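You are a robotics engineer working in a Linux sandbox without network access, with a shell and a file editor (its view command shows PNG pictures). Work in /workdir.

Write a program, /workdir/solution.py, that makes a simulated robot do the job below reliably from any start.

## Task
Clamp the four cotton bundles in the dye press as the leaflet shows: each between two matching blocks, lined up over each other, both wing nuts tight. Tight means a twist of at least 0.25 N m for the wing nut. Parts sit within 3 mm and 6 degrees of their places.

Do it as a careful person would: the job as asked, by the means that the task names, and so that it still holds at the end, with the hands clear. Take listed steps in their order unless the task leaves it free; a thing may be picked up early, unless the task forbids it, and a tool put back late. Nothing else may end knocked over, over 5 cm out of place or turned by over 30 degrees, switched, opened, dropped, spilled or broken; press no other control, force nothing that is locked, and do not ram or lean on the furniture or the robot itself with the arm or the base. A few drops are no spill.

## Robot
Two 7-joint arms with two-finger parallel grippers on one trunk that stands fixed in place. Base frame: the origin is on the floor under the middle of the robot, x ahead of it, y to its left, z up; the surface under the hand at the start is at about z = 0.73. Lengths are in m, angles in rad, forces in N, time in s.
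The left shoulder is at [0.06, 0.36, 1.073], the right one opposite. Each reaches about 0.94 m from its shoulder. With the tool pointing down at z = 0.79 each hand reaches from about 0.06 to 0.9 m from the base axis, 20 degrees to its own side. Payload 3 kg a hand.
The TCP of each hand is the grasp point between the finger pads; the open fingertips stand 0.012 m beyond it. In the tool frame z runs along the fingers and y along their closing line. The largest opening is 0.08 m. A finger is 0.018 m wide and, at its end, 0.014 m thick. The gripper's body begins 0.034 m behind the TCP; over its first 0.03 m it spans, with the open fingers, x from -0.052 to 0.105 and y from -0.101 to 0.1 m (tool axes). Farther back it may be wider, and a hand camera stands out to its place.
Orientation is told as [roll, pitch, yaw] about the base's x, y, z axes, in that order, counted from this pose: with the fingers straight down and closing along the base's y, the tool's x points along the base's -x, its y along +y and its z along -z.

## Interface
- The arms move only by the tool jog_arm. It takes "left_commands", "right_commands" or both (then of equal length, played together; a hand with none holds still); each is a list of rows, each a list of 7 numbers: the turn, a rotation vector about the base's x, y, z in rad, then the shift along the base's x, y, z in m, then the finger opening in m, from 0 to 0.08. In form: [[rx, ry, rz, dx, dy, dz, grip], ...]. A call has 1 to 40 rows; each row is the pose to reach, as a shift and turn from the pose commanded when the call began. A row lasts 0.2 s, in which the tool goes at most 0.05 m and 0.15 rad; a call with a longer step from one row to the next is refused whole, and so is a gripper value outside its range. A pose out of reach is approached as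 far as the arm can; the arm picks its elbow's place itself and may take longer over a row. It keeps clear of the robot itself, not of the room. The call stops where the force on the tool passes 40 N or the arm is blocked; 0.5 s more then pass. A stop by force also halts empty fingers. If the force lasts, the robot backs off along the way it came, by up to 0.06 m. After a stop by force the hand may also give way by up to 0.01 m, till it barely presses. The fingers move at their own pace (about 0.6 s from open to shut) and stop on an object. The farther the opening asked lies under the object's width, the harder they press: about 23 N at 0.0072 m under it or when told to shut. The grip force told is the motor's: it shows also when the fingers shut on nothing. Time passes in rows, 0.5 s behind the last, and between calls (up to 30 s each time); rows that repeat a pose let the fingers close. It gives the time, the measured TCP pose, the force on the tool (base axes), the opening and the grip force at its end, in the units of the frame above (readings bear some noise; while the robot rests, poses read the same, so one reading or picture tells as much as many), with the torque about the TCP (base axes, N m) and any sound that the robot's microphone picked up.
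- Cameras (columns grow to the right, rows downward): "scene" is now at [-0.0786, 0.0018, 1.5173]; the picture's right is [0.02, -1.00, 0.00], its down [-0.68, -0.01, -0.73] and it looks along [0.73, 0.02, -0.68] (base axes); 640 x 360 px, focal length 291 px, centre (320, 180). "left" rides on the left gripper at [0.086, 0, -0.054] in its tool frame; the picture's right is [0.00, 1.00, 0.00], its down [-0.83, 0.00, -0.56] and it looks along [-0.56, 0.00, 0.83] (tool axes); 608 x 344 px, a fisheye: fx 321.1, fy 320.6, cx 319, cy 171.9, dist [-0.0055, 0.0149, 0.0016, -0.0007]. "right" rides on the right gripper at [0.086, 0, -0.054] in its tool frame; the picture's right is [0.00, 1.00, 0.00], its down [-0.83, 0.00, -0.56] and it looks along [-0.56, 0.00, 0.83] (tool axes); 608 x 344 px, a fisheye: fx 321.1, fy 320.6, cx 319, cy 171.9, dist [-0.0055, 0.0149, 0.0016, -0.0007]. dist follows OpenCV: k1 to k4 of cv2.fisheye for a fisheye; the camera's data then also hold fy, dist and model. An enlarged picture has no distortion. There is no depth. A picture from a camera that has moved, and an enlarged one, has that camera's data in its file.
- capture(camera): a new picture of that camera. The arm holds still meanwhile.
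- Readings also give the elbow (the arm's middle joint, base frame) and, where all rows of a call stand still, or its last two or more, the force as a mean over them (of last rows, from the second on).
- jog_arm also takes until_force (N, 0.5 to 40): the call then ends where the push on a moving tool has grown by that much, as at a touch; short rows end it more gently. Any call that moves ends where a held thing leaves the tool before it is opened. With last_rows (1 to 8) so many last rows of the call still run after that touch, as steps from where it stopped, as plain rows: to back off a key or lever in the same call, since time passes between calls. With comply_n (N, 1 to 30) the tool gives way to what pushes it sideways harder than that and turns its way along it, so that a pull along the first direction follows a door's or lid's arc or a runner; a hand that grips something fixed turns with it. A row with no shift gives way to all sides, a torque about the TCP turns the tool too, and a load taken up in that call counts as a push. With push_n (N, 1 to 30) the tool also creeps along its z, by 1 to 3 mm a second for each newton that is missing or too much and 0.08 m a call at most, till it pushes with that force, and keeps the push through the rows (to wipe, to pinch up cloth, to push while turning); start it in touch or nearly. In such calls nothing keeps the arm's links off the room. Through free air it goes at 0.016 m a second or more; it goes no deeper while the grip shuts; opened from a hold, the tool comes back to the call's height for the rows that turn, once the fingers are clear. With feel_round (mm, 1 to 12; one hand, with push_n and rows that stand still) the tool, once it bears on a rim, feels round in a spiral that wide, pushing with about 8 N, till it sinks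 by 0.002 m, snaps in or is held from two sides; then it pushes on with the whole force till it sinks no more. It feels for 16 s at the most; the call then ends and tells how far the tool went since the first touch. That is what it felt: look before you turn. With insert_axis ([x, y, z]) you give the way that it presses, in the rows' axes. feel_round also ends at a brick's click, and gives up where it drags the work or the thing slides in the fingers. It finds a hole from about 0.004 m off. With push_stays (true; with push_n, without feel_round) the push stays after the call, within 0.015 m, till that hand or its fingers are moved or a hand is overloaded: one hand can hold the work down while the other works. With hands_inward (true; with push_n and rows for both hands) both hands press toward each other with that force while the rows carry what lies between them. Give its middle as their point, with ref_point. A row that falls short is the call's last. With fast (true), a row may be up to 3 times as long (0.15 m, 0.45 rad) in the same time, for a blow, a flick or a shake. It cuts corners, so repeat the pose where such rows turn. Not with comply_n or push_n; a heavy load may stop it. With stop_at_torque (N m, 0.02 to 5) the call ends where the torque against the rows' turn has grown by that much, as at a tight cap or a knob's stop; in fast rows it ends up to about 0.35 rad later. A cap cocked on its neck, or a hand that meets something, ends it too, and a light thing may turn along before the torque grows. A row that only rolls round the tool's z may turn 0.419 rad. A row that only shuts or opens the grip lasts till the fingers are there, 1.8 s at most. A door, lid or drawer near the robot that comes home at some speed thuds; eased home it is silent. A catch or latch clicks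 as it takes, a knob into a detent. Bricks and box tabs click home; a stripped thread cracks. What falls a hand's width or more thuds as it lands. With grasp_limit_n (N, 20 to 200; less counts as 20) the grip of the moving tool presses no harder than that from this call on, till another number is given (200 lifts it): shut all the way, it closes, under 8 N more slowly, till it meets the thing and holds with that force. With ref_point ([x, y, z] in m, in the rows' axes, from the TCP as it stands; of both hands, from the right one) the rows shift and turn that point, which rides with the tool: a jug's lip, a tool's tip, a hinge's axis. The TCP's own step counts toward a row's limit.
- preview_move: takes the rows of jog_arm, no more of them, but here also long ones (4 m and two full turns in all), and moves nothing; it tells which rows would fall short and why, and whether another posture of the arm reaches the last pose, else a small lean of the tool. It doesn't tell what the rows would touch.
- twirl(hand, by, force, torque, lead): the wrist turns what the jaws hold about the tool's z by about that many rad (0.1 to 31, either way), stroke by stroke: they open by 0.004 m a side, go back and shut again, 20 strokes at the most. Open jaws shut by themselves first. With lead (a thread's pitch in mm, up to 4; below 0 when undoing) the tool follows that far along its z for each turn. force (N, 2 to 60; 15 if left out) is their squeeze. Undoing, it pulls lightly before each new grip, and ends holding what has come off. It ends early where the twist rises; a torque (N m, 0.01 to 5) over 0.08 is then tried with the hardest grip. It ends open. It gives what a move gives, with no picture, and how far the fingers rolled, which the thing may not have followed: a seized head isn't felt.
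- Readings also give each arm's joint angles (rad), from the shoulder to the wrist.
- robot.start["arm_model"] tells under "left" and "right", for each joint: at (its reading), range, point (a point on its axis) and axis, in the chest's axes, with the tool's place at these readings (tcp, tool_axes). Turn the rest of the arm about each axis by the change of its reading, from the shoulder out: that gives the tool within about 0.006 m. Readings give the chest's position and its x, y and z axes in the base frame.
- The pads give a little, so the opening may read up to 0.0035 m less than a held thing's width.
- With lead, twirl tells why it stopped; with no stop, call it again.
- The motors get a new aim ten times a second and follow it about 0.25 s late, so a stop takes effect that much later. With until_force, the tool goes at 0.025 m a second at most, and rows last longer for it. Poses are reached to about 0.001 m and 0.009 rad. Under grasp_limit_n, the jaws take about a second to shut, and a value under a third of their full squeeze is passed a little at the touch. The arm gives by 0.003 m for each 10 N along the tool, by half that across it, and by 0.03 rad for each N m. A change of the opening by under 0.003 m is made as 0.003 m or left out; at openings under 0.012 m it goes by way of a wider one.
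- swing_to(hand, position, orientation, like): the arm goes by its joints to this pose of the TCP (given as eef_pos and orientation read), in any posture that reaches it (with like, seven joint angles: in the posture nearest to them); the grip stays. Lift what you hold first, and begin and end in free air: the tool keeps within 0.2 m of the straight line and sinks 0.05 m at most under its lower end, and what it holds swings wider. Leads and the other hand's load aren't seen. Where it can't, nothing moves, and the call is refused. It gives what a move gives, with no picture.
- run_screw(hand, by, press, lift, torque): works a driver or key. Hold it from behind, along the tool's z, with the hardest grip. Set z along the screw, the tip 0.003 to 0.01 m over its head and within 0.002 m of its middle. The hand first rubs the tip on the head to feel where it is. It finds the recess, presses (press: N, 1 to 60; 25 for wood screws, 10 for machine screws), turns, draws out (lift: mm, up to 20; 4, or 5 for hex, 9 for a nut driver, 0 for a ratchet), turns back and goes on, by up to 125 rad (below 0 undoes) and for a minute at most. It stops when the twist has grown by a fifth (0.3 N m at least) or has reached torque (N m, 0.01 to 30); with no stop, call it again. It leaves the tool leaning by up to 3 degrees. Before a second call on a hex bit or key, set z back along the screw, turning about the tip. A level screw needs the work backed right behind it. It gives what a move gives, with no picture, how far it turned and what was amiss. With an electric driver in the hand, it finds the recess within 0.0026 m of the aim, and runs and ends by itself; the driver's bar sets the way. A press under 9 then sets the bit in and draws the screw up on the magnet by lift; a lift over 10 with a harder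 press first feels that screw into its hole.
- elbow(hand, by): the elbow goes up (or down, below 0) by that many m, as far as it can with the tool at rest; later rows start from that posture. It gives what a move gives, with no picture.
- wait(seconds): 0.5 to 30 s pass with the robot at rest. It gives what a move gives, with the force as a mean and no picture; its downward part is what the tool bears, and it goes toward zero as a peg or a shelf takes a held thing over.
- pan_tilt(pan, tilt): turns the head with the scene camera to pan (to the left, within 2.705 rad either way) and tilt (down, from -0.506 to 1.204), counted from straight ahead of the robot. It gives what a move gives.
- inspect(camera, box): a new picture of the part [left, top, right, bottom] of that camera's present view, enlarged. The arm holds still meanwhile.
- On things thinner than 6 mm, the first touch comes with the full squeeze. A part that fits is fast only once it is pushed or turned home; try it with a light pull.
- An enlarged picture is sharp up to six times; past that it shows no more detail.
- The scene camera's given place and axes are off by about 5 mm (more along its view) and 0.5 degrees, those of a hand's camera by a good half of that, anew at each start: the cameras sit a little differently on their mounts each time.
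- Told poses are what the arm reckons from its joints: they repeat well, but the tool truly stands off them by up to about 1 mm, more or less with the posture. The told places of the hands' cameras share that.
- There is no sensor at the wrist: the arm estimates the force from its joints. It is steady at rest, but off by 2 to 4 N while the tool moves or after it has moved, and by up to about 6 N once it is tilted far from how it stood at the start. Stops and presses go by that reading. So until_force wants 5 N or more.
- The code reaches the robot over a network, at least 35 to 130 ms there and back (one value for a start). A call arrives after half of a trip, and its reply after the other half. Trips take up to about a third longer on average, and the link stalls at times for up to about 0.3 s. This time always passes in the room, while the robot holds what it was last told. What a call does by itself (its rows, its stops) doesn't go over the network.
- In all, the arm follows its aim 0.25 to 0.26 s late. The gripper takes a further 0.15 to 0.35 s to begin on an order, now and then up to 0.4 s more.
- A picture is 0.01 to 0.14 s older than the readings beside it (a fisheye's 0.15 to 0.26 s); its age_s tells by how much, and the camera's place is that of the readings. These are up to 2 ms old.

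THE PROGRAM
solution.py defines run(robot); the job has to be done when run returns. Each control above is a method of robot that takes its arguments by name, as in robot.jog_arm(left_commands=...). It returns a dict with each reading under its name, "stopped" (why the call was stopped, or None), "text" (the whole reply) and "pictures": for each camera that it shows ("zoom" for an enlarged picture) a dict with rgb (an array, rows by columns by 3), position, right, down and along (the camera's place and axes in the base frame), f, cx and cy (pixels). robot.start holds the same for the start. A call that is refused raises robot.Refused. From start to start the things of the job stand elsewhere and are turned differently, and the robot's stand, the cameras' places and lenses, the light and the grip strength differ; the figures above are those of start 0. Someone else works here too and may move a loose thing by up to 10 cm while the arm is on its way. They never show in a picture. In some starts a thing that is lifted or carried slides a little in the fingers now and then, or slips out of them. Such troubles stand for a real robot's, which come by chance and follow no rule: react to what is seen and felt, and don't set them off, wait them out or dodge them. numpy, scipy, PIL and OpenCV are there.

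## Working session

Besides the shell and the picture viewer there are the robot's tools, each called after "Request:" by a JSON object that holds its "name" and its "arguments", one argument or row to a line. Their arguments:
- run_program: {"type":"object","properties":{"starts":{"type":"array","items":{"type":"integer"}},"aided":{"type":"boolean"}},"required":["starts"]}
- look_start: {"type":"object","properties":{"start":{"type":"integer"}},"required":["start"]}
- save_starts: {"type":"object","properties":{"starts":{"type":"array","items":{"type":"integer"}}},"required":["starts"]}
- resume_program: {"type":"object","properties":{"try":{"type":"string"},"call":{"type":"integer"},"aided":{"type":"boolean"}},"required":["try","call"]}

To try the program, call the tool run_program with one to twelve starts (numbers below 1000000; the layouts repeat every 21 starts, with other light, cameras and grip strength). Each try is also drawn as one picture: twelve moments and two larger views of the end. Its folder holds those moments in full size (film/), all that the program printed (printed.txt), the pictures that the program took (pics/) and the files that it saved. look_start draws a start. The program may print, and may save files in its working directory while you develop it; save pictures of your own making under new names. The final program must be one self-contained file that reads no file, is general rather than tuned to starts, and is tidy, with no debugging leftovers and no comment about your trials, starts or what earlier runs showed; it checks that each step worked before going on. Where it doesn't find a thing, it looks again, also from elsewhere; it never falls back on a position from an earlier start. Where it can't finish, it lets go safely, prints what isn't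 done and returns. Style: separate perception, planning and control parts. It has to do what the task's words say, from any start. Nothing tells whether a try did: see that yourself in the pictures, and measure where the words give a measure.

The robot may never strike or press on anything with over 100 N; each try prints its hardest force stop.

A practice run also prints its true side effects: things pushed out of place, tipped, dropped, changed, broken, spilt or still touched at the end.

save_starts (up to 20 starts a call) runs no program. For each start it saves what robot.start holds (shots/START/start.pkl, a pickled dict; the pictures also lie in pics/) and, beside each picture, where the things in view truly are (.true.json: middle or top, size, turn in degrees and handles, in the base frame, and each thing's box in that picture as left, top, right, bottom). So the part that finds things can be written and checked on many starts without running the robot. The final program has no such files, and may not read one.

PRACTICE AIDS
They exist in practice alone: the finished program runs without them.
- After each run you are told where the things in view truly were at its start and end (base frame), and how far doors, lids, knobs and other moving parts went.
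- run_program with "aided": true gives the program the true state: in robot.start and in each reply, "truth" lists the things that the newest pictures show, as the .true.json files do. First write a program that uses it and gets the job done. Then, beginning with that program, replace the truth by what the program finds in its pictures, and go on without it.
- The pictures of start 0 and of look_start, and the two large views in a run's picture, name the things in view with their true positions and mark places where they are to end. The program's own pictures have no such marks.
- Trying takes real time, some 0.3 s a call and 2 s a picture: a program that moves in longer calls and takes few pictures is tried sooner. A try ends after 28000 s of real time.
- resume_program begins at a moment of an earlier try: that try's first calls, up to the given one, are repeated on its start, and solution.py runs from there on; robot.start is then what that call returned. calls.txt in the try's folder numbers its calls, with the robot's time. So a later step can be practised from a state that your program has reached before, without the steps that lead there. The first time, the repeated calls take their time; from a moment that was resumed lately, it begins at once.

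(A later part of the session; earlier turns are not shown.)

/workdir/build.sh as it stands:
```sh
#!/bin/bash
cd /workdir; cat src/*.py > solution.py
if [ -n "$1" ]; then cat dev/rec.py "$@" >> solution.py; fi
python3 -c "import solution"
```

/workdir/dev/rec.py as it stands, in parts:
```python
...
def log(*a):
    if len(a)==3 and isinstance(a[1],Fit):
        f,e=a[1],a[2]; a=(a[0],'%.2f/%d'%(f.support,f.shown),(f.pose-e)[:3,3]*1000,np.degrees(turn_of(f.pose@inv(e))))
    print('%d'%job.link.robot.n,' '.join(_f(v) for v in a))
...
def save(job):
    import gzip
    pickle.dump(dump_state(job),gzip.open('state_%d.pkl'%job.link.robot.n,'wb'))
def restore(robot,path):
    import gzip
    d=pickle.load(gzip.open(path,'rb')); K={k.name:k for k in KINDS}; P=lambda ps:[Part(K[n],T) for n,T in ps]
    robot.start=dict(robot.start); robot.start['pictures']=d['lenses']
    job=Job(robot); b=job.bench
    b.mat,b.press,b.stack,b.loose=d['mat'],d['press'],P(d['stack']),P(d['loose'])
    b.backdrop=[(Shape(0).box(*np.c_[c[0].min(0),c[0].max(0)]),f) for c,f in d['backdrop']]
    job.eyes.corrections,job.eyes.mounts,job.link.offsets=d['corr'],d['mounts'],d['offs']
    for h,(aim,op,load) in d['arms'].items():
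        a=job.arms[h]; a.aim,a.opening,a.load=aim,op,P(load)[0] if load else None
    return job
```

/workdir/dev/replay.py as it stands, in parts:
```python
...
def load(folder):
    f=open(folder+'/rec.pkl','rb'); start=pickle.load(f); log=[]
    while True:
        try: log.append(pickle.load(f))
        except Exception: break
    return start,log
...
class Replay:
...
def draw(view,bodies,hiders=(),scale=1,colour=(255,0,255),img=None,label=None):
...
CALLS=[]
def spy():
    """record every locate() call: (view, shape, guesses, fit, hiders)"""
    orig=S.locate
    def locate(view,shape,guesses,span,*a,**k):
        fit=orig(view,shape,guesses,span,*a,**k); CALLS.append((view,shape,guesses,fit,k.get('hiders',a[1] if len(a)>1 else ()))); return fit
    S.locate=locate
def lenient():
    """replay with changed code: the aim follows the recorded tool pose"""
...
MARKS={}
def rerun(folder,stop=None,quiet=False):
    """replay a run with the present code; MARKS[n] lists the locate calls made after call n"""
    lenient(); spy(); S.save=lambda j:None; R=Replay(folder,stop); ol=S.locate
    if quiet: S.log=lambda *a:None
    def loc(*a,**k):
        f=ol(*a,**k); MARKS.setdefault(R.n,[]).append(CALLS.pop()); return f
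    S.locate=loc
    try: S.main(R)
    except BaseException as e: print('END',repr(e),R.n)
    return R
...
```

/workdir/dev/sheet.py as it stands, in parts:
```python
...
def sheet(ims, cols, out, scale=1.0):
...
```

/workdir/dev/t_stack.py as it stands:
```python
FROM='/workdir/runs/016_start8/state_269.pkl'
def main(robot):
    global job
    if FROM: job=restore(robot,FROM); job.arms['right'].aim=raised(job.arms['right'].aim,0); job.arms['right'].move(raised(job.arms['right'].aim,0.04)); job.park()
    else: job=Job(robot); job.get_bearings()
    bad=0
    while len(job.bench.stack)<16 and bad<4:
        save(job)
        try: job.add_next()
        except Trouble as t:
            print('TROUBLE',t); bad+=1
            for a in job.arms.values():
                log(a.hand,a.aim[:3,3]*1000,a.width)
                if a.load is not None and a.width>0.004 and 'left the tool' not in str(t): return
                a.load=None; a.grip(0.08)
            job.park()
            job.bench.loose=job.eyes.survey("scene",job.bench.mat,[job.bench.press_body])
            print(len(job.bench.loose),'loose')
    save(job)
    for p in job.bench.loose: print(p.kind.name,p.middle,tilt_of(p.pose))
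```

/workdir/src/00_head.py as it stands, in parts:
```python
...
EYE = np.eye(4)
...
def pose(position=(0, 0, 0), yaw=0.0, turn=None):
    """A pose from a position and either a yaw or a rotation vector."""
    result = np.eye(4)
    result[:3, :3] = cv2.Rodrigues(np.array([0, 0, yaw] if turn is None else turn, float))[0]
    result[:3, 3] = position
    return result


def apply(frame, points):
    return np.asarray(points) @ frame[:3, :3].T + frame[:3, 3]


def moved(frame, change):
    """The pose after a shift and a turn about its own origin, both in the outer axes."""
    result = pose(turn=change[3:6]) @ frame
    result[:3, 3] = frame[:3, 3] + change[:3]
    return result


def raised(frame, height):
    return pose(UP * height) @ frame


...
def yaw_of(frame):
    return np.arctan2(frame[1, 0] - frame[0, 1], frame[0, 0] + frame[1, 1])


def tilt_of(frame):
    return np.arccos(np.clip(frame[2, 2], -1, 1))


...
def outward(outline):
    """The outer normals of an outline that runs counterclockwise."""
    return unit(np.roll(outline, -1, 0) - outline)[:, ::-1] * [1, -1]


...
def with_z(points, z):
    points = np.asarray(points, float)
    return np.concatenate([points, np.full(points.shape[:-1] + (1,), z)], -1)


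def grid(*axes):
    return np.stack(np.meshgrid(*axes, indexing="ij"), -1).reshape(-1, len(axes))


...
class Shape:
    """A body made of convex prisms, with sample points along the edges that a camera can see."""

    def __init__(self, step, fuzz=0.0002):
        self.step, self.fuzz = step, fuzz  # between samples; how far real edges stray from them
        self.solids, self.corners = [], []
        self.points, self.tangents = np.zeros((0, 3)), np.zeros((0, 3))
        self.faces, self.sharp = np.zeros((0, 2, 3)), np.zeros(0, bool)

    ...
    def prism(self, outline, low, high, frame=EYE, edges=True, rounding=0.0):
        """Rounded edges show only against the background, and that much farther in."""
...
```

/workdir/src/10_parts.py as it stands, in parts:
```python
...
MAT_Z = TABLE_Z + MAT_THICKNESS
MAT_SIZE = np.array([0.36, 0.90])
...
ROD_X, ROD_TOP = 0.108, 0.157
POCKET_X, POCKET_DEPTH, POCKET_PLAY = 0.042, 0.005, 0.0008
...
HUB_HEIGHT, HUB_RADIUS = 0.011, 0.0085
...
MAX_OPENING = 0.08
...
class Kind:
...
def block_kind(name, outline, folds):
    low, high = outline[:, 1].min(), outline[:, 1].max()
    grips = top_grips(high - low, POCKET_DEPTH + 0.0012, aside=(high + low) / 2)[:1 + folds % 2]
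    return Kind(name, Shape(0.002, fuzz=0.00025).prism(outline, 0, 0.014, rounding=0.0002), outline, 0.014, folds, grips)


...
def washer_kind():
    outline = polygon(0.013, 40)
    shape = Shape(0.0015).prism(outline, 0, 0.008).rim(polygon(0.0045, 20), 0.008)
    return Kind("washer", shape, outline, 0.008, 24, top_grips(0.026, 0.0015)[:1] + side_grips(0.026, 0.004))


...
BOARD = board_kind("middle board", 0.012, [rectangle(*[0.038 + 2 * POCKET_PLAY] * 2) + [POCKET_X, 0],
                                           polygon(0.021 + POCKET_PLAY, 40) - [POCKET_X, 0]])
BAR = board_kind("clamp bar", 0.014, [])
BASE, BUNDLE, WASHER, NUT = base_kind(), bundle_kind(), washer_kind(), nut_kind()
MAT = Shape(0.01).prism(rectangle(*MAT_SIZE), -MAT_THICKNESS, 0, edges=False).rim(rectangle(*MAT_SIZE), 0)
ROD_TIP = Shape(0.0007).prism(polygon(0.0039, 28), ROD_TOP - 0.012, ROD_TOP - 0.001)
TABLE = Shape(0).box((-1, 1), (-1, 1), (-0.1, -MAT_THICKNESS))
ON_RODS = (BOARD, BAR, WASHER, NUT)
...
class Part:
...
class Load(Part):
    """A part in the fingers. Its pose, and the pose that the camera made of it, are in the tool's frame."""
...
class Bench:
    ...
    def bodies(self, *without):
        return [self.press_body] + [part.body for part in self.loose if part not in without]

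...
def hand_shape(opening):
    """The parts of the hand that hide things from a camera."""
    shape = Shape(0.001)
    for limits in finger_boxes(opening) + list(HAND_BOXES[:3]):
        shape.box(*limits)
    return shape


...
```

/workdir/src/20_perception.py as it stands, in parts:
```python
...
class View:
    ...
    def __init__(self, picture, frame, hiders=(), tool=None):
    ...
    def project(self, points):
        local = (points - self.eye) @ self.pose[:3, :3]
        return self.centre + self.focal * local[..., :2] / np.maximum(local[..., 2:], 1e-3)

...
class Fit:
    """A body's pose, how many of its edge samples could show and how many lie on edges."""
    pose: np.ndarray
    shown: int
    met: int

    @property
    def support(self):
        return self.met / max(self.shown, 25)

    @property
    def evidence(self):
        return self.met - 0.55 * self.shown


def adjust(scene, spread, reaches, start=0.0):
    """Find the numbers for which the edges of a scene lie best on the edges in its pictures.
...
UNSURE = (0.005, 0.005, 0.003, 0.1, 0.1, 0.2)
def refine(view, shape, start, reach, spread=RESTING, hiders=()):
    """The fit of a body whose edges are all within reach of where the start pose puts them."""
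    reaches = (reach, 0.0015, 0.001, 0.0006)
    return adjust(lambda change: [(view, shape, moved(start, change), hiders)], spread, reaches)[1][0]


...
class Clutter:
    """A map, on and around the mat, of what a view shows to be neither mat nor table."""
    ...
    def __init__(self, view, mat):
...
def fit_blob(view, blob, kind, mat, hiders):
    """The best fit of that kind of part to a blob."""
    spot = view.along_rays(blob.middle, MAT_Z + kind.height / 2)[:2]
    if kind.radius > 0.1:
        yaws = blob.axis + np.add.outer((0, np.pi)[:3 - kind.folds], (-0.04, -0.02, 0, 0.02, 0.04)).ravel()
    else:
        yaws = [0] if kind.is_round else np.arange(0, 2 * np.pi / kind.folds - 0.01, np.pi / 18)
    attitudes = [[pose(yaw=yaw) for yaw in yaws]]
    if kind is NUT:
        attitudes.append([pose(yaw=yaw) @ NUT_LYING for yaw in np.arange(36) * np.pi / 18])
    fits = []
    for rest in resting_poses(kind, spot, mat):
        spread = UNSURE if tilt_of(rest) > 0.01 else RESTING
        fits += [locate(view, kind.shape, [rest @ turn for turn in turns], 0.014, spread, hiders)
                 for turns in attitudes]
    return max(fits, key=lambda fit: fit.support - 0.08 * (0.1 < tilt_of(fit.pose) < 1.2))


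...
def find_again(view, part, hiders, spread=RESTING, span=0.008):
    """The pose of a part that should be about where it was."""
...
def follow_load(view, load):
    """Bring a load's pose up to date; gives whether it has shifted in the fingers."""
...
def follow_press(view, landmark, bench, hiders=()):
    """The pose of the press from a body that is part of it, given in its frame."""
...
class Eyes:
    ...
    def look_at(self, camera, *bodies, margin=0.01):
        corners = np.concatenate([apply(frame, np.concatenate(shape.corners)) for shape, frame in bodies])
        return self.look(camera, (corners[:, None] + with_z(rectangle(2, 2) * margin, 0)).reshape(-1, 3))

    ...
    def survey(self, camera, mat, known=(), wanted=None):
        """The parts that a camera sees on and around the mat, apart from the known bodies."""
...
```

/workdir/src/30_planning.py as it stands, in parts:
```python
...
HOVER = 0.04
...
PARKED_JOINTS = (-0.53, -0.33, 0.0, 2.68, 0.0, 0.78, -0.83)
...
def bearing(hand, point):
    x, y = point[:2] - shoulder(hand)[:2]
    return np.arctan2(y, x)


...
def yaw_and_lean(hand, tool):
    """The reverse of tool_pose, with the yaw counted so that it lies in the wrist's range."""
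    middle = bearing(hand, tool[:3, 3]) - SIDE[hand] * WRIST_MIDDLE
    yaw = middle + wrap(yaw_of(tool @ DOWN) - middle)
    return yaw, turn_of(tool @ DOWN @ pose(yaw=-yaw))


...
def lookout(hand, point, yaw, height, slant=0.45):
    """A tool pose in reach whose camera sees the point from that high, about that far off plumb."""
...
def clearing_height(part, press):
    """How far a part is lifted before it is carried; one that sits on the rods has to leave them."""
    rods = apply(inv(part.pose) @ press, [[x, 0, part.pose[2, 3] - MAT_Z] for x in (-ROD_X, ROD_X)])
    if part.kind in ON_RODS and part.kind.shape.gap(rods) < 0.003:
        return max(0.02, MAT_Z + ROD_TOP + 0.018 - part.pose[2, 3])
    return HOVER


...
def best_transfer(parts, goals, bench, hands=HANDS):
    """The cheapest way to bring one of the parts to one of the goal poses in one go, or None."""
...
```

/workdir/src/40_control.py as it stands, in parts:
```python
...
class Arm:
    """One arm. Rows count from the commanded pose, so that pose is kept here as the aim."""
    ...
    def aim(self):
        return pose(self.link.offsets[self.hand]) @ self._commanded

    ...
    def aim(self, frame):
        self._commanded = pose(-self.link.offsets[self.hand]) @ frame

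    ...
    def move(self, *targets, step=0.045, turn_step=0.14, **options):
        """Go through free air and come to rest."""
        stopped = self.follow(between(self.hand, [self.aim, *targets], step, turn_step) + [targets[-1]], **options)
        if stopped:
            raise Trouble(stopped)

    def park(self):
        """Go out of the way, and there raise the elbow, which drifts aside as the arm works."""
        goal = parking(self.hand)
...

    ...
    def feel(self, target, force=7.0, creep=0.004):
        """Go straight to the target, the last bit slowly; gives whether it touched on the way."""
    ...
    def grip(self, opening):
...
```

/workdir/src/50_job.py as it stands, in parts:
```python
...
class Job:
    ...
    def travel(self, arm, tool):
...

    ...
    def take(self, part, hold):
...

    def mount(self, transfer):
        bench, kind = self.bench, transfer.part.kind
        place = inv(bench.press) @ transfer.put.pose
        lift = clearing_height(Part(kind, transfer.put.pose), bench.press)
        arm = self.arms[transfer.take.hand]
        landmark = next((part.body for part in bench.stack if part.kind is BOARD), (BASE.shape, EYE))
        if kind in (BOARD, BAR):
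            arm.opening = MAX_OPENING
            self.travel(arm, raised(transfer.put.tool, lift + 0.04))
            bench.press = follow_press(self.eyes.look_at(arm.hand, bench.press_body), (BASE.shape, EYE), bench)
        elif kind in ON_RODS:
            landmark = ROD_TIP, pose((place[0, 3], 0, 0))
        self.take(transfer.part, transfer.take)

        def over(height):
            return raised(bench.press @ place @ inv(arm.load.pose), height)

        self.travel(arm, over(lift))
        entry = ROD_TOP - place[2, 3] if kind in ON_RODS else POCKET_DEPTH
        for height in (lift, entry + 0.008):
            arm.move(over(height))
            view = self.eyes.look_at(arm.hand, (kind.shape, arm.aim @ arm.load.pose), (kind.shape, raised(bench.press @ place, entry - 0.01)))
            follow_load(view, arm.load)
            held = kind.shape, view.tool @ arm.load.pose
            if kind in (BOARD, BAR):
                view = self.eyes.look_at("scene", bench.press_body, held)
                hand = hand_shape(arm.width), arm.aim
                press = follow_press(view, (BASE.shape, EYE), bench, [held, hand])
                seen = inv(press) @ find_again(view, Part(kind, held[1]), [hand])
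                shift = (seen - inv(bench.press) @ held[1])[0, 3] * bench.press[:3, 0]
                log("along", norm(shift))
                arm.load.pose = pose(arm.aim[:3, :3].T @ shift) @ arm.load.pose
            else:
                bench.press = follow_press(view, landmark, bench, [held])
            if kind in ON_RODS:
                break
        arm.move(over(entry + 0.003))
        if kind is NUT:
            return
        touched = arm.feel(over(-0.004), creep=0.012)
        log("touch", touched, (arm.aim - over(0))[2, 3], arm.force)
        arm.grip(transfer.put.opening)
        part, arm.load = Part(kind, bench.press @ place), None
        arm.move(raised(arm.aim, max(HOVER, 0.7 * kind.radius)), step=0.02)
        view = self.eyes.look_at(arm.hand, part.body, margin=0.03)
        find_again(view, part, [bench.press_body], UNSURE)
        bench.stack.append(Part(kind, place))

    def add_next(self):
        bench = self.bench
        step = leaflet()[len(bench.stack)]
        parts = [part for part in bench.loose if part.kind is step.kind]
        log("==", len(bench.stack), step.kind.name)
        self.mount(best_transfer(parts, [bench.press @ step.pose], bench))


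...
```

View /tmp/s.png

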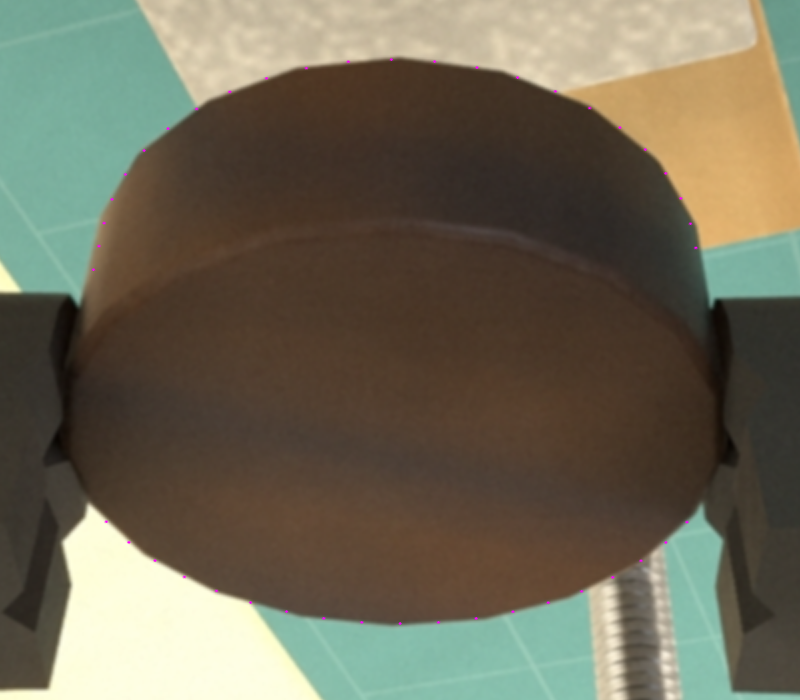

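```bash
cd /workdir && python3 - <<'E'
p='src/00_head.py'; s=open(p).read()
s=s.replace('''    def __init__(self, step, fuzz=0.0002):
        self.step, self.fuzz = step, fuzz  # between samples; how far real edges stray from them
''','''    def __init__(self, step, fuzz=0.0002, is_round=False):
        self.step, self.fuzz = step, fuzz  # between samples; how far real edges stray from them
        self.is_round = is_round
''')
open(p,'w').write(s)
p='src/10_parts.py'; s=open(p).read()
s=s.replace('''    @property
    def is_round(self):
        return self.folds > 6

''','')
s=s.replace('''    return Kind(name, Shape(0.002, fuzz=0.00025).prism(outline, 0, 0.014, rounding=0.0002), outline, 0.014, folds, grips)''','''    shape = Shape(0.002, fuzz=0.00025, is_round=folds > 6).prism(outline, 0, 0.014, rounding=0.0002)
    return Kind(name, shape, outline, 0.014, folds, grips)''')
s=s.replace("shape = Shape(0.0015).prism(outline, 0, 0.008)","shape = Shape(0.0015, is_round=True).prism(outline, 0, 0.008)")
s=s.replace("ROD_TIP = Shape(0.0007)","ROD_TIP = Shape(0.0007, is_round=True)")
open(p,'w').write(s)
p='src/20_perception.py'; s=open(p).read()
s=s.replace("kind.is_round","kind.shape.is_round")
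s=s.replace('''    reaches = (reach, 0.0015, 0.001, 0.0006)
    return adjust(lambda change: [(view, shape, moved(start, change), hiders)], spread, reaches)[1][0]
''','''    spin = np.r_[0, 0, 0, start[:3, 2]] * shape.is_round

    def scene(change):
        return [(view, shape, moved(start, change - spin * (spin @ change)), hiders)]

    return adjust(scene, spread, (reach, 0.0015, 0.001, 0.0006))[1][0]
''')
open(p,'w').write(s)
p='dev/replay.py'; s=open(p).read()
s=s.replace('''    orig=S.locate
    def locate(view,shape,guesses,span,*a,**k):
        fit=orig(view,shape,guesses,span,*a,**k); CALLS.append((view,shape,guesses,fit,k.get('hiders',a[1] if len(a)>1 else ()))); return fit
    S.locate=locate
''','''    orig,oref,depth=S.locate,S.refine,[0]
    def note(e):
        CALLS.append(e)
        if getattr(S,'job',None): MARKS.setdefault(S.job.link.robot.n,[]).append(e)
    def locate(view,shape,guesses,span,*a,**k):
        depth[0]+=1; fit=orig(view,shape,guesses,span,*a,**k); depth[0]-=1
        note((view,shape,guesses,fit,k.get('hiders',a[1] if len(a)>1 else ()))); return fit
    def refine(view,shape,start,reach,*a,**k):
        fit=oref(view,shape,start,reach,*a,**k)
        if not depth[0]: note((view,shape,[start],fit,k.get('hiders',a[1] if len(a)>1 else ())))
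        return fit
    S.locate=locate; S.refine=refine
''')
s=s.replace('''; ol=S.locate''','').replace('''    def loc(*a,**k):
        f=ol(*a,**k); MARKS.setdefault(R.n,[]).append(CALLS.pop()); return f
    S.locate=loc
''','')
open(p,'w').write(s)
p='dev/t_stack.py'; s=open(p).read()
s=s.replace("016_start8/state_269","018_start8/state_72").replace("; job.arms['right'].aim=raised(job.arms['right'].aim,0); job.arms['right'].move(raised(job.arms['right'].aim,0.04)); job.park()","")
open(p,'w').write(s)
E
./build.sh dev/t_stack.py; head -3 runs/018_start8/calls.txt; tail -2 runs/018_start8/calls.txt; wc -l runs/018_start8/calls.txt
```

```text
1 2.7 s jog_arm
2 5.4 s jog_arm
3 5.5 s capture
355 464.8 s wait
356 464.8 s inspect
356 runs/018_start8/calls.txt
```

Request:
{"name": "resume_program", "arguments": {
  "try": "runs/018_start8",
  "call": 341
}}

```text
start 8: the program ran to its end; ended at 469 s after 24 calls; force stops 0; side effects: dp round low is still touched; picture: runs/019_start8/film.png
truly, at the start (base frame, m): press base middle [0.717, -0.037, 0.817], turned -89.0 degrees; middle board middle [0.774, 0.264, 0.745], turned -89.0 degrees; clamp bar middle [0.78, -0.336, 0.746], turned -89.0 degrees; triangle block middle [0.588, 0.211, 0.746], turned -89.0 degrees; triangle block middle [0.679, 0.132, 0.746], turned -119.0 degrees; cotton bundle middle [0.585, -0.278, 0.748], turned -95.0 degrees; hexagon block middle [0.673, 0.368, 0.746], turned -64.0 degrees; hexagon block middle [0.584, 0.289, 0.746], turned -94.0 degrees; cotton bundle middle [0.586, -0.378, 0.748], turned -91.0 degrees; round block middle [0.675, 0.212, 0.746], turned -39.0 degrees; round block middle [0.585, 0.133, 0.746], turned -69.0 degrees; cotton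 bundle middle [0.68, -0.277, 0.748], turned -87.0 degrees; square block middle [0.583, 0.367, 0.746], turned -14.0 degrees; square block middle [0.674, 0.29, 0.746], turned -44.0 degrees; cotton bundle middle [0.681, -0.377, 0.748], turned -83.0 degrees; thick washer middle [0.538, -0.18, 0.743], turned -136.0 degrees
truly, at the end (base frame, m): press base middle [0.717, -0.037, 0.817], turned -89.0 degrees; middle board middle [0.718, -0.037, 0.813], turned -89.0 degrees; clamp bar middle [0.78, -0.336, 0.746], turned -89.0 degrees; cotton bundle middle [0.718, -0.077, 0.784], turned -89.0 degrees; cotton bundle middle [0.718, -0.078, 0.838], turned -90.0 degrees; round block middle [0.718, 0.005, 0.895], turned -39.0 degrees; round block middle [0.718, 0.005, 0.822], turned -76.0 degrees; cotton bundle middle [0.717, 0.005, 0.784], turned -89.0 degrees; square block middle [0.719, -0.078, 0.822], turned 1.0 degrees; square block middle [0.674, 0.29, 0.746], turned -44.0 degrees; cotton bundle middle [0.718, 0.005, 0.838], turned -90.0 degrees; thick washer middle [0.538, -0.18, 0.743], turned -136.0 degrees; thick washer middle [0.53, -0.02, 0.743], turned 109.0 degrees; wing nut middle [0.6, -0.046, 0.747], turned -51.0 degrees; wing nut middle [0.597, -0.167, 0.747], turned -76.0 degrees; teal work board middle [0.682, -0.037, 0.734], turned -89.0 degrees
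0 == 11 round block
TROUBLE the arm fell short of its aim
1 left [400.0 560.0 980.0] 80.1
2 right [399.8 -560.2 990.0] 66.5
5 loose
11 == 11 round block
14 seen 1.00/62 [-0.3 0.2 -0.0] [0.0 -0.0 -0.0]
17 width -1.2
19 seen 1.00/41 [0.6 -0.9 -0.0] [0.0 -0.0 -0.0]
19 seen 1.00/41 [-0.0 0.0 -0.0] [1.2 -0.2 -0.0]
24 held 1.00/41 [0.0 -0.1 -0.0] [-0.4 0.1 0.0]
24 press 0.28/11 [-0.3 -0.4 0.0] [-0.0 -0.0 -0.0]
TROUBLE the press isn't where it was
24 left [718.1 6.1 905.7] 40.8
```

```bash
cd /workdir && python3 - <<'E'
p='src/50_job.py'; s=open(p).read()
a=s.index("    def mount(self, transfer):"); b=s.index("    def add_next(self):")
s=s[:a]+'''    def mount(self, transfer):
        bench, kind = self.bench, transfer.part.kind
        place = inv(bench.press) @ transfer.put.pose
        lift = clearing_height(Part(kind, transfer.put.pose), bench.press)
        entry = ROD_TOP - place[2, 3] if kind in ON_RODS else POCKET_DEPTH
        arm = self.arms[transfer.take.hand]
        if kind in (BOARD, BAR):
            arm.opening = MAX_OPENING
            self.travel(arm, raised(transfer.put.tool, lift + 0.04))
            bench.press = follow_press(self.eyes.look_at(arm.hand, bench.press_body), (BASE.shape, EYE), bench)
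        self.take(transfer.part, transfer.take)

        def over(height):
            return raised(press @ place @ inv(arm.load.pose), height)

        press = bench.press
        self.travel(arm, over(lift))
        view = self.eyes.look_at(arm.hand, (kind.shape, arm.aim @ arm.load.pose), bench.press_body)
        follow_load(view, arm.load)
        held = kind.shape, view.tool @ arm.load.pose
        if kind in (BOARD, BAR):
            view = self.eyes.look_at("scene", bench.press_body, held)
            hand = hand_shape(arm.width), arm.aim
            seen = inv(follow_press(view, (BASE.shape, EYE), bench, [held, hand])) @ find_again(view, Part(kind, held[1]), [hand])
            shift = (seen - inv(bench.press) @ held[1])[0, 3] * bench.press[:3, 0]
            log("along", norm(shift))
            arm.load.pose = pose(arm.aim[:3, :3].T @ shift) @ arm.load.pose
        else:
            press = bench.press = follow_press(view, (BASE.shape, EYE), bench, [held])
        landmark = None
        if kind in (WASHER, NUT):
            landmark = ROD_TIP, pose((place[0, 3], 0, 0))
        elif len(bench.stack) in (0, 1, 7, 8):
            landmark = next((part.body for part in bench.stack if part.kind is BOARD), (BASE.shape, EYE))
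        if landmark:
            arm.move(over(min(lift, entry + 0.012)))
            view = self.eyes.look_at(arm.hand, (kind.shape, arm.aim @ arm.load.pose), (kind.shape, raised(press @ place, entry - 0.01)))
            follow_load(view, arm.load)
            press = follow_press(view, landmark, bench, [(kind.shape, view.tool @ arm.load.pose)])
        arm.move(over(entry + 0.003))
        if kind is NUT:
            return
        touched = arm.feel(over(-0.004), creep=0.012)
        log("touch", touched, (arm.aim - over(0))[2, 3], arm.force)
        arm.grip(transfer.put.opening)
        part, arm.load = Part(kind, bench.press @ place), None
        arm.move(raised(arm.aim, max(HOVER, 0.7 * kind.radius)), step=0.02)
        view = self.eyes.look_at(arm.hand, part.body, margin=0.03)
        find_again(view, part, [bench.press_body], UNSURE)
        bench.stack.append(Part(kind, place))

'''+s[b:]
open(p,'w').write(s)
p='dev/rec.py'; s=open(p).read()
s=s.replace('''if load else None
    return job''','''if load else None
        if norm((a.aim-a.tool)[:3,3])>0.0015: a.aim=a.tool
        if load: a.load=Load(a.load.kind,a.load.pose,a.load.pose)
    return job''')
open(p,'w').write(s)
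E
./build.sh dev/t_stack.py
```

```text
(no output)
```

Request:
{"name": "resume_program", "arguments": {
  "try": "runs/018_start8",
  "call": 341
}}

```text
start 8: the program ran to its end; ended at 600 s after 110 calls; force stops 0; side effects: none; picture: runs/020_start8/film.png
truly, at the start (base frame, m): press base middle [0.717, -0.037, 0.817], turned -89.0 degrees; middle board middle [0.774, 0.264, 0.745], turned -89.0 degrees; clamp bar middle [0.78, -0.336, 0.746], turned -89.0 degrees; triangle block middle [0.588, 0.211, 0.746], turned -89.0 degrees; triangle block middle [0.679, 0.132, 0.746], turned -119.0 degrees; cotton bundle middle [0.585, -0.278, 0.748], turned -95.0 degrees; hexagon block middle [0.673, 0.368, 0.746], turned -64.0 degrees; hexagon block middle [0.584, 0.289, 0.746], turned -94.0 degrees; cotton bundle middle [0.586, -0.378, 0.748], turned -91.0 degrees; round block middle [0.675, 0.212, 0.746], turned -39.0 degrees; round block middle [0.585, 0.133, 0.746], turned -69.0 degrees; cotton bundle middle [0.68, -0.277, 0.748], turned -87.0 degrees; square block middle [0.583, 0.367, 0.746], turned -14.0 degrees; square block middle [0.674, 0.29, 0.746], turned -44.0 degrees; cotton bundle middle [0.681, -0.377, 0.748], turned -83.0 degrees; thick washer middle [0.538, -0.18, 0.743], turned -136.0 degrees
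truly, at the end (base frame, m): press base middle [0.717, -0.037, 0.817], turned -89.0 degrees; middle board middle [0.718, -0.037, 0.813], turned -89.0 degrees; clamp bar middle [0.718, -0.037, 0.868], turned -89.0 degrees; cotton bundle middle [0.718, -0.077, 0.784], turned -89.0 degrees; hexagon block middle [0.719, -0.079, 0.8], turned -89.0 degrees; hexagon block middle [0.718, -0.078, 0.767], turned -90.0 degrees; cotton bundle middle [0.718, -0.078, 0.838], turned -90.0 degrees; cotton bundle middle [0.717, 0.005, 0.784], turned -89.0 degrees; square block middle [0.719, -0.078, 0.822], turned 1.0 degrees; square block middle [0.718, -0.078, 0.854], turned -89.0 degrees; cotton bundle middle [0.718, 0.004, 0.838], turned -90.0 degrees; thick washer middle [0.719, -0.144, 0.879], turned -130.0 degrees; thick washer middle [0.716, 0.071, 0.879], turned 113.0 degrees; wing nut middle [0.6, -0.046, 0.747], turned -51.0 degrees; wing nut middle [0.597, -0.167, 0.747], turned -76.0 degrees; teal work board middle [0.682, -0.037, 0.734], turned -89.0 degrees
0 == 11 round block
5 seen 1.00/62 [-1.0 -0.5 -0.0] [-0.0 0.0 -0.0]
8 width -1.2
10 seen 1.00/41 [-0.3 0.0 -0.0] [-0.0 0.0 -0.0]
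10 seen 1.00/42 [0.3 0.6 -0.4] [0.1 0.3 -0.0]
14 held 1.00/42 [0.0 0.3 -0.0] [-0.8 -0.3 0.0]
14 press 0.94/82 [-1.6 -0.2 -0.1] [0.0 -0.0 0.0]
16 touch True 0.5 [-1.3 0.3 2.0]
20 seen 0.98/62 [0.1 -0.1 0.1] [-1.1 0.4 -0.0]
20 == 12 square block
23 seen 1.00/90 [-1.2 -0.3 -0.0] [-0.0 0.0 0.4]
26 width -0.8
28 seen 1.00/62 [-0.0 -0.5 0.0] [0.0 -0.0 0.0]
28 seen 1.00/62 [-0.1 -0.0 0.1] [0.2 0.0 0.1]
32 held 0.97/63 [1.0 -0.1 -0.4] [-0.1 0.5 -0.4]
32 SLID
32 press 0.93/271 [0.3 0.2 0.1] [-0.0 -0.0 0.0]
34 touch True -0.1 [0.3 0.2 0.2]
38 seen 1.00/90 [0.3 0.1 0.9] [-0.1 1.1 0.3]
38 == 13 clamp bar
43 press 0.93/168 [0.3 -0.2 0.2] [-0.0 0.0 0.0]
46 seen 1.00/163 [0.6 -0.3 -0.0] [-0.0 0.0 0.0]
49 width -0.2
51 seen 0.93/97 [0.2 2.4 -0.0] [0.0 0.0 -0.0]
51 seen 1.00/95 [-0.0 0.5 -0.4] [0.0 0.0 -0.0]
55 held 1.00/96 [-0.0 -0.0 -0.2] [-0.0 0.0 0.0]
56 press 0.98/303 [-0.0 0.1 -0.1] [0.0 -0.0 -0.0]
56 seen 0.96/262 [-0.1 -1.8 -0.0] [0.0 0.0 -0.0]
56 along 2.0
58 touch True 0.5 [0.0 2.0 2.7]
62 seen 1.00/152 [0.6 0.5 -0.3] [-0.1 0.1 -0.0]
62 == 14 washer
68 seen 1.00/88 [-0.1 -0.4 0.0] [0.0 0.0 -0.0]
71 width -1.2
73 seen 1.00/62 [-0.3 0.1 0.0] [0.0 0.0 -0.0]
73 seen 1.00/62 [0.3 -0.2 0.3] [0.0 -0.1 -0.0]
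77 held 0.95/62 [-0.3 0.1 -0.2] [-0.1 0.2 -0.0]
77 press 0.75/165 [-0.2 -0.6 0.0] [0.0 -0.0 0.0]
80 held 0.97/62 [0.1 -0.1 0.1] [0.0 -0.1 0.0]
80 press 0.82/60 [0.4 -0.1 0.1] [0.0 0.0 0.0]
82 touch False -4.0 [0.1 1.7 2.0]
86 seen 1.00/48 [-0.2 -0.4 0.4] [0.0 0.0 -0.0]
86 == 15 washer
92 seen 1.00/88 [0.4 -0.2 -0.0] [-0.0 -0.0 0.0]
95 width -1.9
97 seen 1.00/60 [0.2 0.3 0.0] [0.0 0.0 0.0]
97 seen 1.00/60 [0.1 -0.2 0.1] [-0.1 0.0 0.0]
101 held 1.00/60 [-0.2 0.4 -0.3] [0.2 -0.1 -0.0]
101 press 0.96/187 [0.8 0.7 -0.0] [-0.0 0.0 0.0]
104 held 1.00/60 [-0.0 0.1 -0.1] [0.1 -0.1 0.0]
104 press 0.81/59 [0.2 -0.2 -0.3] [0.0 0.0 0.0]
106 touch False -4.0 [-1.5 0.1 5.6]
110 seen 1.00/44 [0.1 0.9 0.4] [0.1 0.0 0.0]
```

```bash
cd /workdir
cat >> src/30_planning.py <<'E'
def footprint(body):
    shape, frame = body
    return cv2.convexHull(apply(frame, np.concatenate(shape.corners))[:, :2].astype(np.float32))[:, 0].astype(float)


def outline_gaps(points, outline):
    """How far each point is from a convex outline; 0 inside it."""
    sides, ways = np.roll(outline, -1, 0) - outline, points[:, None, :2] - outline
    along = np.clip((ways * sides).sum(2) / (sides ** 2).sum(1), 0, 1)
    return norm(ways - along[..., None] * sides, axis=2).min(1) * ((ways * outward(outline)).sum(2) > 0).any(1)


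def free_spots(part, bench, near, keep_clear=()):
    """Spots on the mat with room for a part and for the fingers beside it, the nearest first."""
    reach = MAT_SIZE / 2 - part.kind.radius - 0.004
    spots = apply(bench.mat, with_z(grid(*[np.linspace(-far, far, round(far / 0.005)) for far in reach]), 0))
    room = np.min([outline_gaps(spots, outline) for outline in [*map(footprint, bench.bodies(part)), *keep_clear]], 0)
    spots = spots[room > part.kind.radius + 0.026]
    while len(spots):
        spot = spots[norm(spots - near, axis=1).argmin()]
        spots = spots[norm(spots - spot, axis=1) > 0.03]
        yield spot


E
cat > dev/t_x.py <<'E'
def relocate(self,transfer,rest):
    bench,kind=self.bench,transfer.part.kind
    arm=self.take(transfer.part,transfer.take)
    over=lambda h: raised(transfer.put.pose@inv(arm.load.pose),h)
    self.travel(arm,over(HOVER))
    view=self.eyes.look_at(arm.hand,(kind.shape,arm.aim@arm.load.pose),margin=0.03); follow_load(view,arm.load)
    arm.move(over(0.008))
    log('touch',arm.feel(over(0)),(arm.aim-over(0))[2,3])
    arm.grip(transfer.put.opening); arm.load=None
    arm.move(raised(arm.aim,HOVER),step=0.02)
    part=Part(kind,rest)
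    part.pose=find_again(self.eyes.look_at(arm.hand,part.body,margin=0.02),part,bench.bodies())
    bench.loose.append(part)
def main(robot):
    global job
    job=restore(robot,'/workdir/runs/020_start8/state_110.pkl'); b=job.bench
    arm=job.arms['right']; arm.opening=0.08
    job.park()
    p=np.array([0.6,-0.1,MAT_Z])
    job.travel(arm,lookout('right',p,bearing('right',p),0.33))
    b.loose=job.eyes.survey('right',b.mat,[b.press_body])
    for p in b.loose: print(p.kind.name,p.middle,tilt_of(p.pose))
    for part in [p for p in b.loose if p.kind is NUT]:
        tip=pose((0,-HUB_RADIUS,0),turn=(0.5,0,0))@pose((0,HUB_RADIUS,0))
        for spot in free_spots(part,b,part.middle):
            t=best_transfer([part],[pose(spot,yaw)@tip for yaw in np.arange(12)*np.pi/6],b)
            if t: break
        print(t.take.hand,spot,yaw_and_lean(t.take.hand,t.take.tool),yaw_and_lean(t.take.hand,t.put.tool),t.cost)
        relocate(job,t,pose(spot,yaw_of(t.put.pose)))
    save(job)
E
./build.sh dev/t_x.py
```

```text
(no output)
```

Request:
{"name": "resume_program", "arguments": {
  "try": "runs/020_start8",
  "call": 451
}}

```text
start 8: the program ran to its end; ended at 613 s after 11 calls; force stops 0; side effects: none; picture: runs/021_start8/film.png
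truly, at the start (base frame, m): press base middle [0.717, -0.037, 0.817], turned -89.0 degrees; middle board middle [0.774, 0.264, 0.745], turned -89.0 degrees; clamp bar middle [0.78, -0.336, 0.746], turned -89.0 degrees; triangle block middle [0.588, 0.211, 0.746], turned -89.0 degrees; triangle block middle [0.679, 0.132, 0.746], turned -119.0 degrees; cotton bundle middle [0.585, -0.278, 0.748], turned -95.0 degrees; hexagon block middle [0.673, 0.368, 0.746], turned -64.0 degrees; hexagon block middle [0.584, 0.289, 0.746], turned -94.0 degrees; cotton bundle middle [0.586, -0.378, 0.748], turned -91.0 degrees; round block middle [0.675, 0.212, 0.746], turned -39.0 degrees; round block middle [0.585, 0.133, 0.746], turned -69.0 degrees; cotton bundle middle [0.68, -0.277, 0.748], turned -87.0 degrees; square block middle [0.583, 0.367, 0.746], turned -14.0 degrees; square block middle [0.674, 0.29, 0.746], turned -44.0 degrees; cotton bundle middle [0.681, -0.377, 0.748], turned -83.0 degrees; thick washer middle [0.538, -0.18, 0.743], turned -136.0 degrees
truly, at the end (base frame, m): press base middle [0.717, -0.037, 0.817], turned -89.0 degrees; middle board middle [0.718, -0.037, 0.813], turned -89.0 degrees; clamp bar middle [0.718, -0.037, 0.868], turned -89.0 degrees; cotton bundle middle [0.718, -0.077, 0.784], turned -89.0 degrees; hexagon block middle [0.719, -0.079, 0.8], turned -89.0 degrees; hexagon block middle [0.718, -0.078, 0.767], turned -90.0 degrees; cotton bundle middle [0.718, -0.078, 0.838], turned -90.0 degrees; round block middle [0.717, 0.005, 0.854], turned -32.0 degrees; cotton bundle middle [0.717, 0.005, 0.784], turned -89.0 degrees; square block middle [0.719, -0.078, 0.822], turned 1.0 degrees; square block middle [0.718, -0.078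, 0.854], turned -89.0 degrees; cotton bundle middle [0.718, 0.004, 0.838], turned -90.0 degrees; thick washer middle [0.719, -0.144, 0.879], turned -130.0 degrees; thick washer middle [0.716, 0.071, 0.879], turned 113.0 degrees; wing nut middle [0.6, -0.046, 0.747], turned -51.0 degrees; wing nut middle [0.597, -0.167, 0.747], turned -76.0 degrees
```

```bash
cd /workdir && python3 - <<'E'
from dev.replay import *
of=S.Clutter.filled
def f(s,b): r=of(s,b); print('filled',r); return r
S.Clutter.filled=f
ob=S.Clutter.blobs
def g(s):
    global C; C=s
    for b in ob(s): print(b); yield b
S.Clutter.blobs=g
R=rerun('runs/021_start8',quiet=True)
for n,L in MARKS.items():
    for v,sh,g,f,h in L: print(n,len(sh.points),round(f.support,2),f.shown,f.pose[:3,3],round(S.tilt_of(f.pose),2))
ims=[draw(C.view,[])]+[draw(L[0][0],[(sh,f.pose) for v,sh,g,f,h in [max(L,key=lambda e:e[3].support)]],label=str(n)) for n,L in MARKS.items()]
sheet(ims[:6],3,'/tmp/s.png',0.6)
E
```

```text
Blob(middle=array([0.719, 0.479, 0.739]), radius=0.025165895462036132, length=np.float64(0.07556638856293774), axis=np.float64(-2.0269021070767077))
Blob(middle=array([ 0.6076, -0.1703,  0.739 ]), radius=0.007196899890899658, length=np.float64(0.020142491037063906), axis=np.float64(-1.8122360771344879))
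Blob(middle=array([ 0.6117, -0.0381,  0.739 ]), radius=0.007, length=np.float64(0.01075563905804372), axis=np.float64(2.061733732480378))
Blob(middle=array([ 0.5953, -0.1537,  0.739 ]), radius=0.005, length=np.float64(0.008246140044292583), axis=np.float64(2.9016580756199075))
Blob(middle=array([ 0.5934, -0.0344,  0.739 ]), radius=0.004393799781799317, length=np.float64(0.010427165779747782), axis=np.float64(-2.8911140625914644))
Blob(middle=array([0.7043, 0.5286, 0.739 ]), radius=0.004393799781799317, length=np.float64(0.006939150500071545), axis=np.float64(3.018842427962322))
Blob(middle=array([ 0.6129, -0.0553,  0.739 ]), radius=0.004199999809265137, length=np.float64(0.003595997350227531), axis=np.float64(-2.617204406711834))
Blob(middle=array([0.7647, 0.5301, 0.739 ]), radius=0.00359689998626709, length=np.float64(0.0031061885812564416), axis=np.float64(-2.9992667953985603))
Blob(middle=array([0.6914, 0.5302, 0.739 ]), radius=0.003, length=np.float64(0.0040000000000000036), axis=np.float64(-3.132392819974028))
6 260 0.29 91 [0.7233 0.4562 0.73  ] 0.0
6 180 0.31 59 [0.7284 0.4447 0.73  ] 0.0
6 186 0.19 70 [0.7202 0.4492 0.73  ] 0.0
6 180 0.31 64 [0.7256 0.4475 0.73  ] 0.0
6 432 0.13 47 [0.7254 0.4489 0.73  ] 0.0
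7 300 0.3 89 [ 0.597  -0.1713  0.739 ] 0.0
7 460 0.34 175 [ 0.6042 -0.1617  0.739 ] 0.0
7 460 0.65 161 [ 0.6072 -0.1631  0.7468] 1.57
8 300 0.29 89 [ 0.6031 -0.0497  0.739 ] 0.0
8 460 0.31 171 [ 0.6087 -0.0562  0.739 ] 0.0
8 460 0.56 154 [ 0.6086 -0.0388  0.7468] 1.57
9 300 0.27 89 [ 0.5972 -0.1621  0.739 ] 0.0
9 460 0.29 175 [ 0.5967 -0.1555  0.739 ] 0.0
9 460 0.64 161 [ 0.6075 -0.1634  0.7468] 1.57
10 300 0.25 89 [ 0.6046 -0.0484  0.739 ] 0.0
10 460 0.26 172 [ 0.5975 -0.0483  0.739 ] 0.0
10 460 0.54 154 [ 0.6085 -0.0388  0.7468] 1.57
10 300 0.0 90 [0.6908 0.5184 0.73  ] 0.0
10 460 0.0 160 [0.6909 0.5055 0.73  ] 0.0
10 460 0.0 137 [0.679  0.5213 0.7378] 1.57
11 300 0.28 89 [ 0.6036 -0.0494  0.739 ] 0.0
11 460 0.28 174 [ 0.6083 -0.0565  0.739 ] 0.0
11 460 0.57 154 [ 0.6085 -0.0389  0.7468] 1.57
11 300 0.0 69 [0.7666 0.5356 0.73  ] 0.0
11 460 0.0 173 [0.7433 0.5209 0.73  ] 0.0
11 460 0.0 100 [0.7711 0.5111 0.7378] 1.57
11 460 0.0 160 [0.6889 0.507  0.73  ] 0.0
11 460 0.0 150 [0.687  0.5143 0.7378] 1.57
```

View /tmp/s.png

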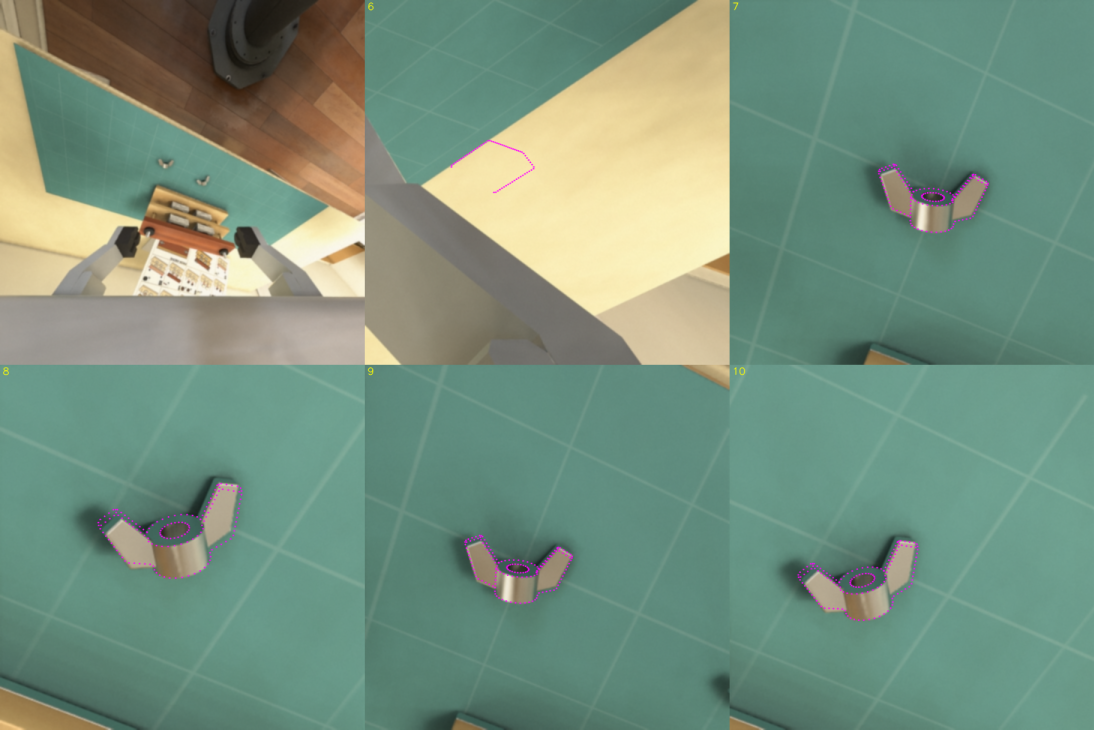

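```bash
cd /workdir && python3 - <<'E'
from dev.replay import *
R=rerun('runs/021_start8',quiet=True)
ims=[]
for n in (7,8,9,10):
    v,sh,g,f,h=MARKS[n][2]
    fs=[S.locate(v,sh,[f.pose@S.pose(yaw=a)],0.003,(0.005,0.005,0,0.2,0.2,0.2)) for a in (-0.3,0,0.3)]
    for f in fs: print(n,round(f.support,2),f.shown,f.pose[:3,3],'roll',np.arcsin(f.pose[2,0]),'pitch',np.arcsin(f.pose[2,2]))
    f=max(fs,key=lambda f:f.support)
    im=draw(v,[(sh,f.pose)],scale=2); c=(v.project(S.apply(f.pose,[0,0,0.011]))*2).astype(int)
    ims.append(im[c[1]-200:c[1]+200,c[0]-280:c[0]+280])
sheet(ims[:2],2,'/tmp/s.png')
E
```

```text
7 0.61 173 [ 0.6074 -0.1628  0.7468] roll -0.061938526949073716 pitch -0.03579752555912359
7 0.92 161 [ 0.6074 -0.164   0.7468] roll 0.293614514503214 pitch -0.0027319342104394767
7 0.91 161 [ 0.6074 -0.164   0.7468] roll 0.2946461086278215 pitch -0.002633207796133654
8 0.55 161 [ 0.6087 -0.0388  0.7468] roll -0.0577060764005563 pitch 0.001189885214972962
8 0.92 173 [ 0.6088 -0.0391  0.7468] roll 0.28089212027150745 pitch 0.0066623296007751204
8 0.92 173 [ 0.6088 -0.0391  0.7468] roll 0.2815757839380032 pitch 0.00658272821702476
9 0.64 173 [ 0.6075 -0.1634  0.7468] roll -0.11503959042673462 pitch -0.004882900582616776
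9 0.95 173 [ 0.6076 -0.1639  0.7468] roll 0.29031716624034654 pitch -0.004791729228773682
9 0.92 161 [ 0.6076 -0.1639  0.7468] roll 0.29102027421771076 pitch -0.003177378924353166
10 0.57 161 [ 0.6087 -0.039   0.7468] roll -0.054259596013132926 pitch -0.002378926776658327
10 0.92 173 [ 0.6088 -0.0392  0.7468] roll 0.28283353543031153 pitch 0.004238283276796084
10 0.92 173 [ 0.6088 -0.0392  0.7468] roll 0.28345914195902217 pitch 0.0042674811230613
```

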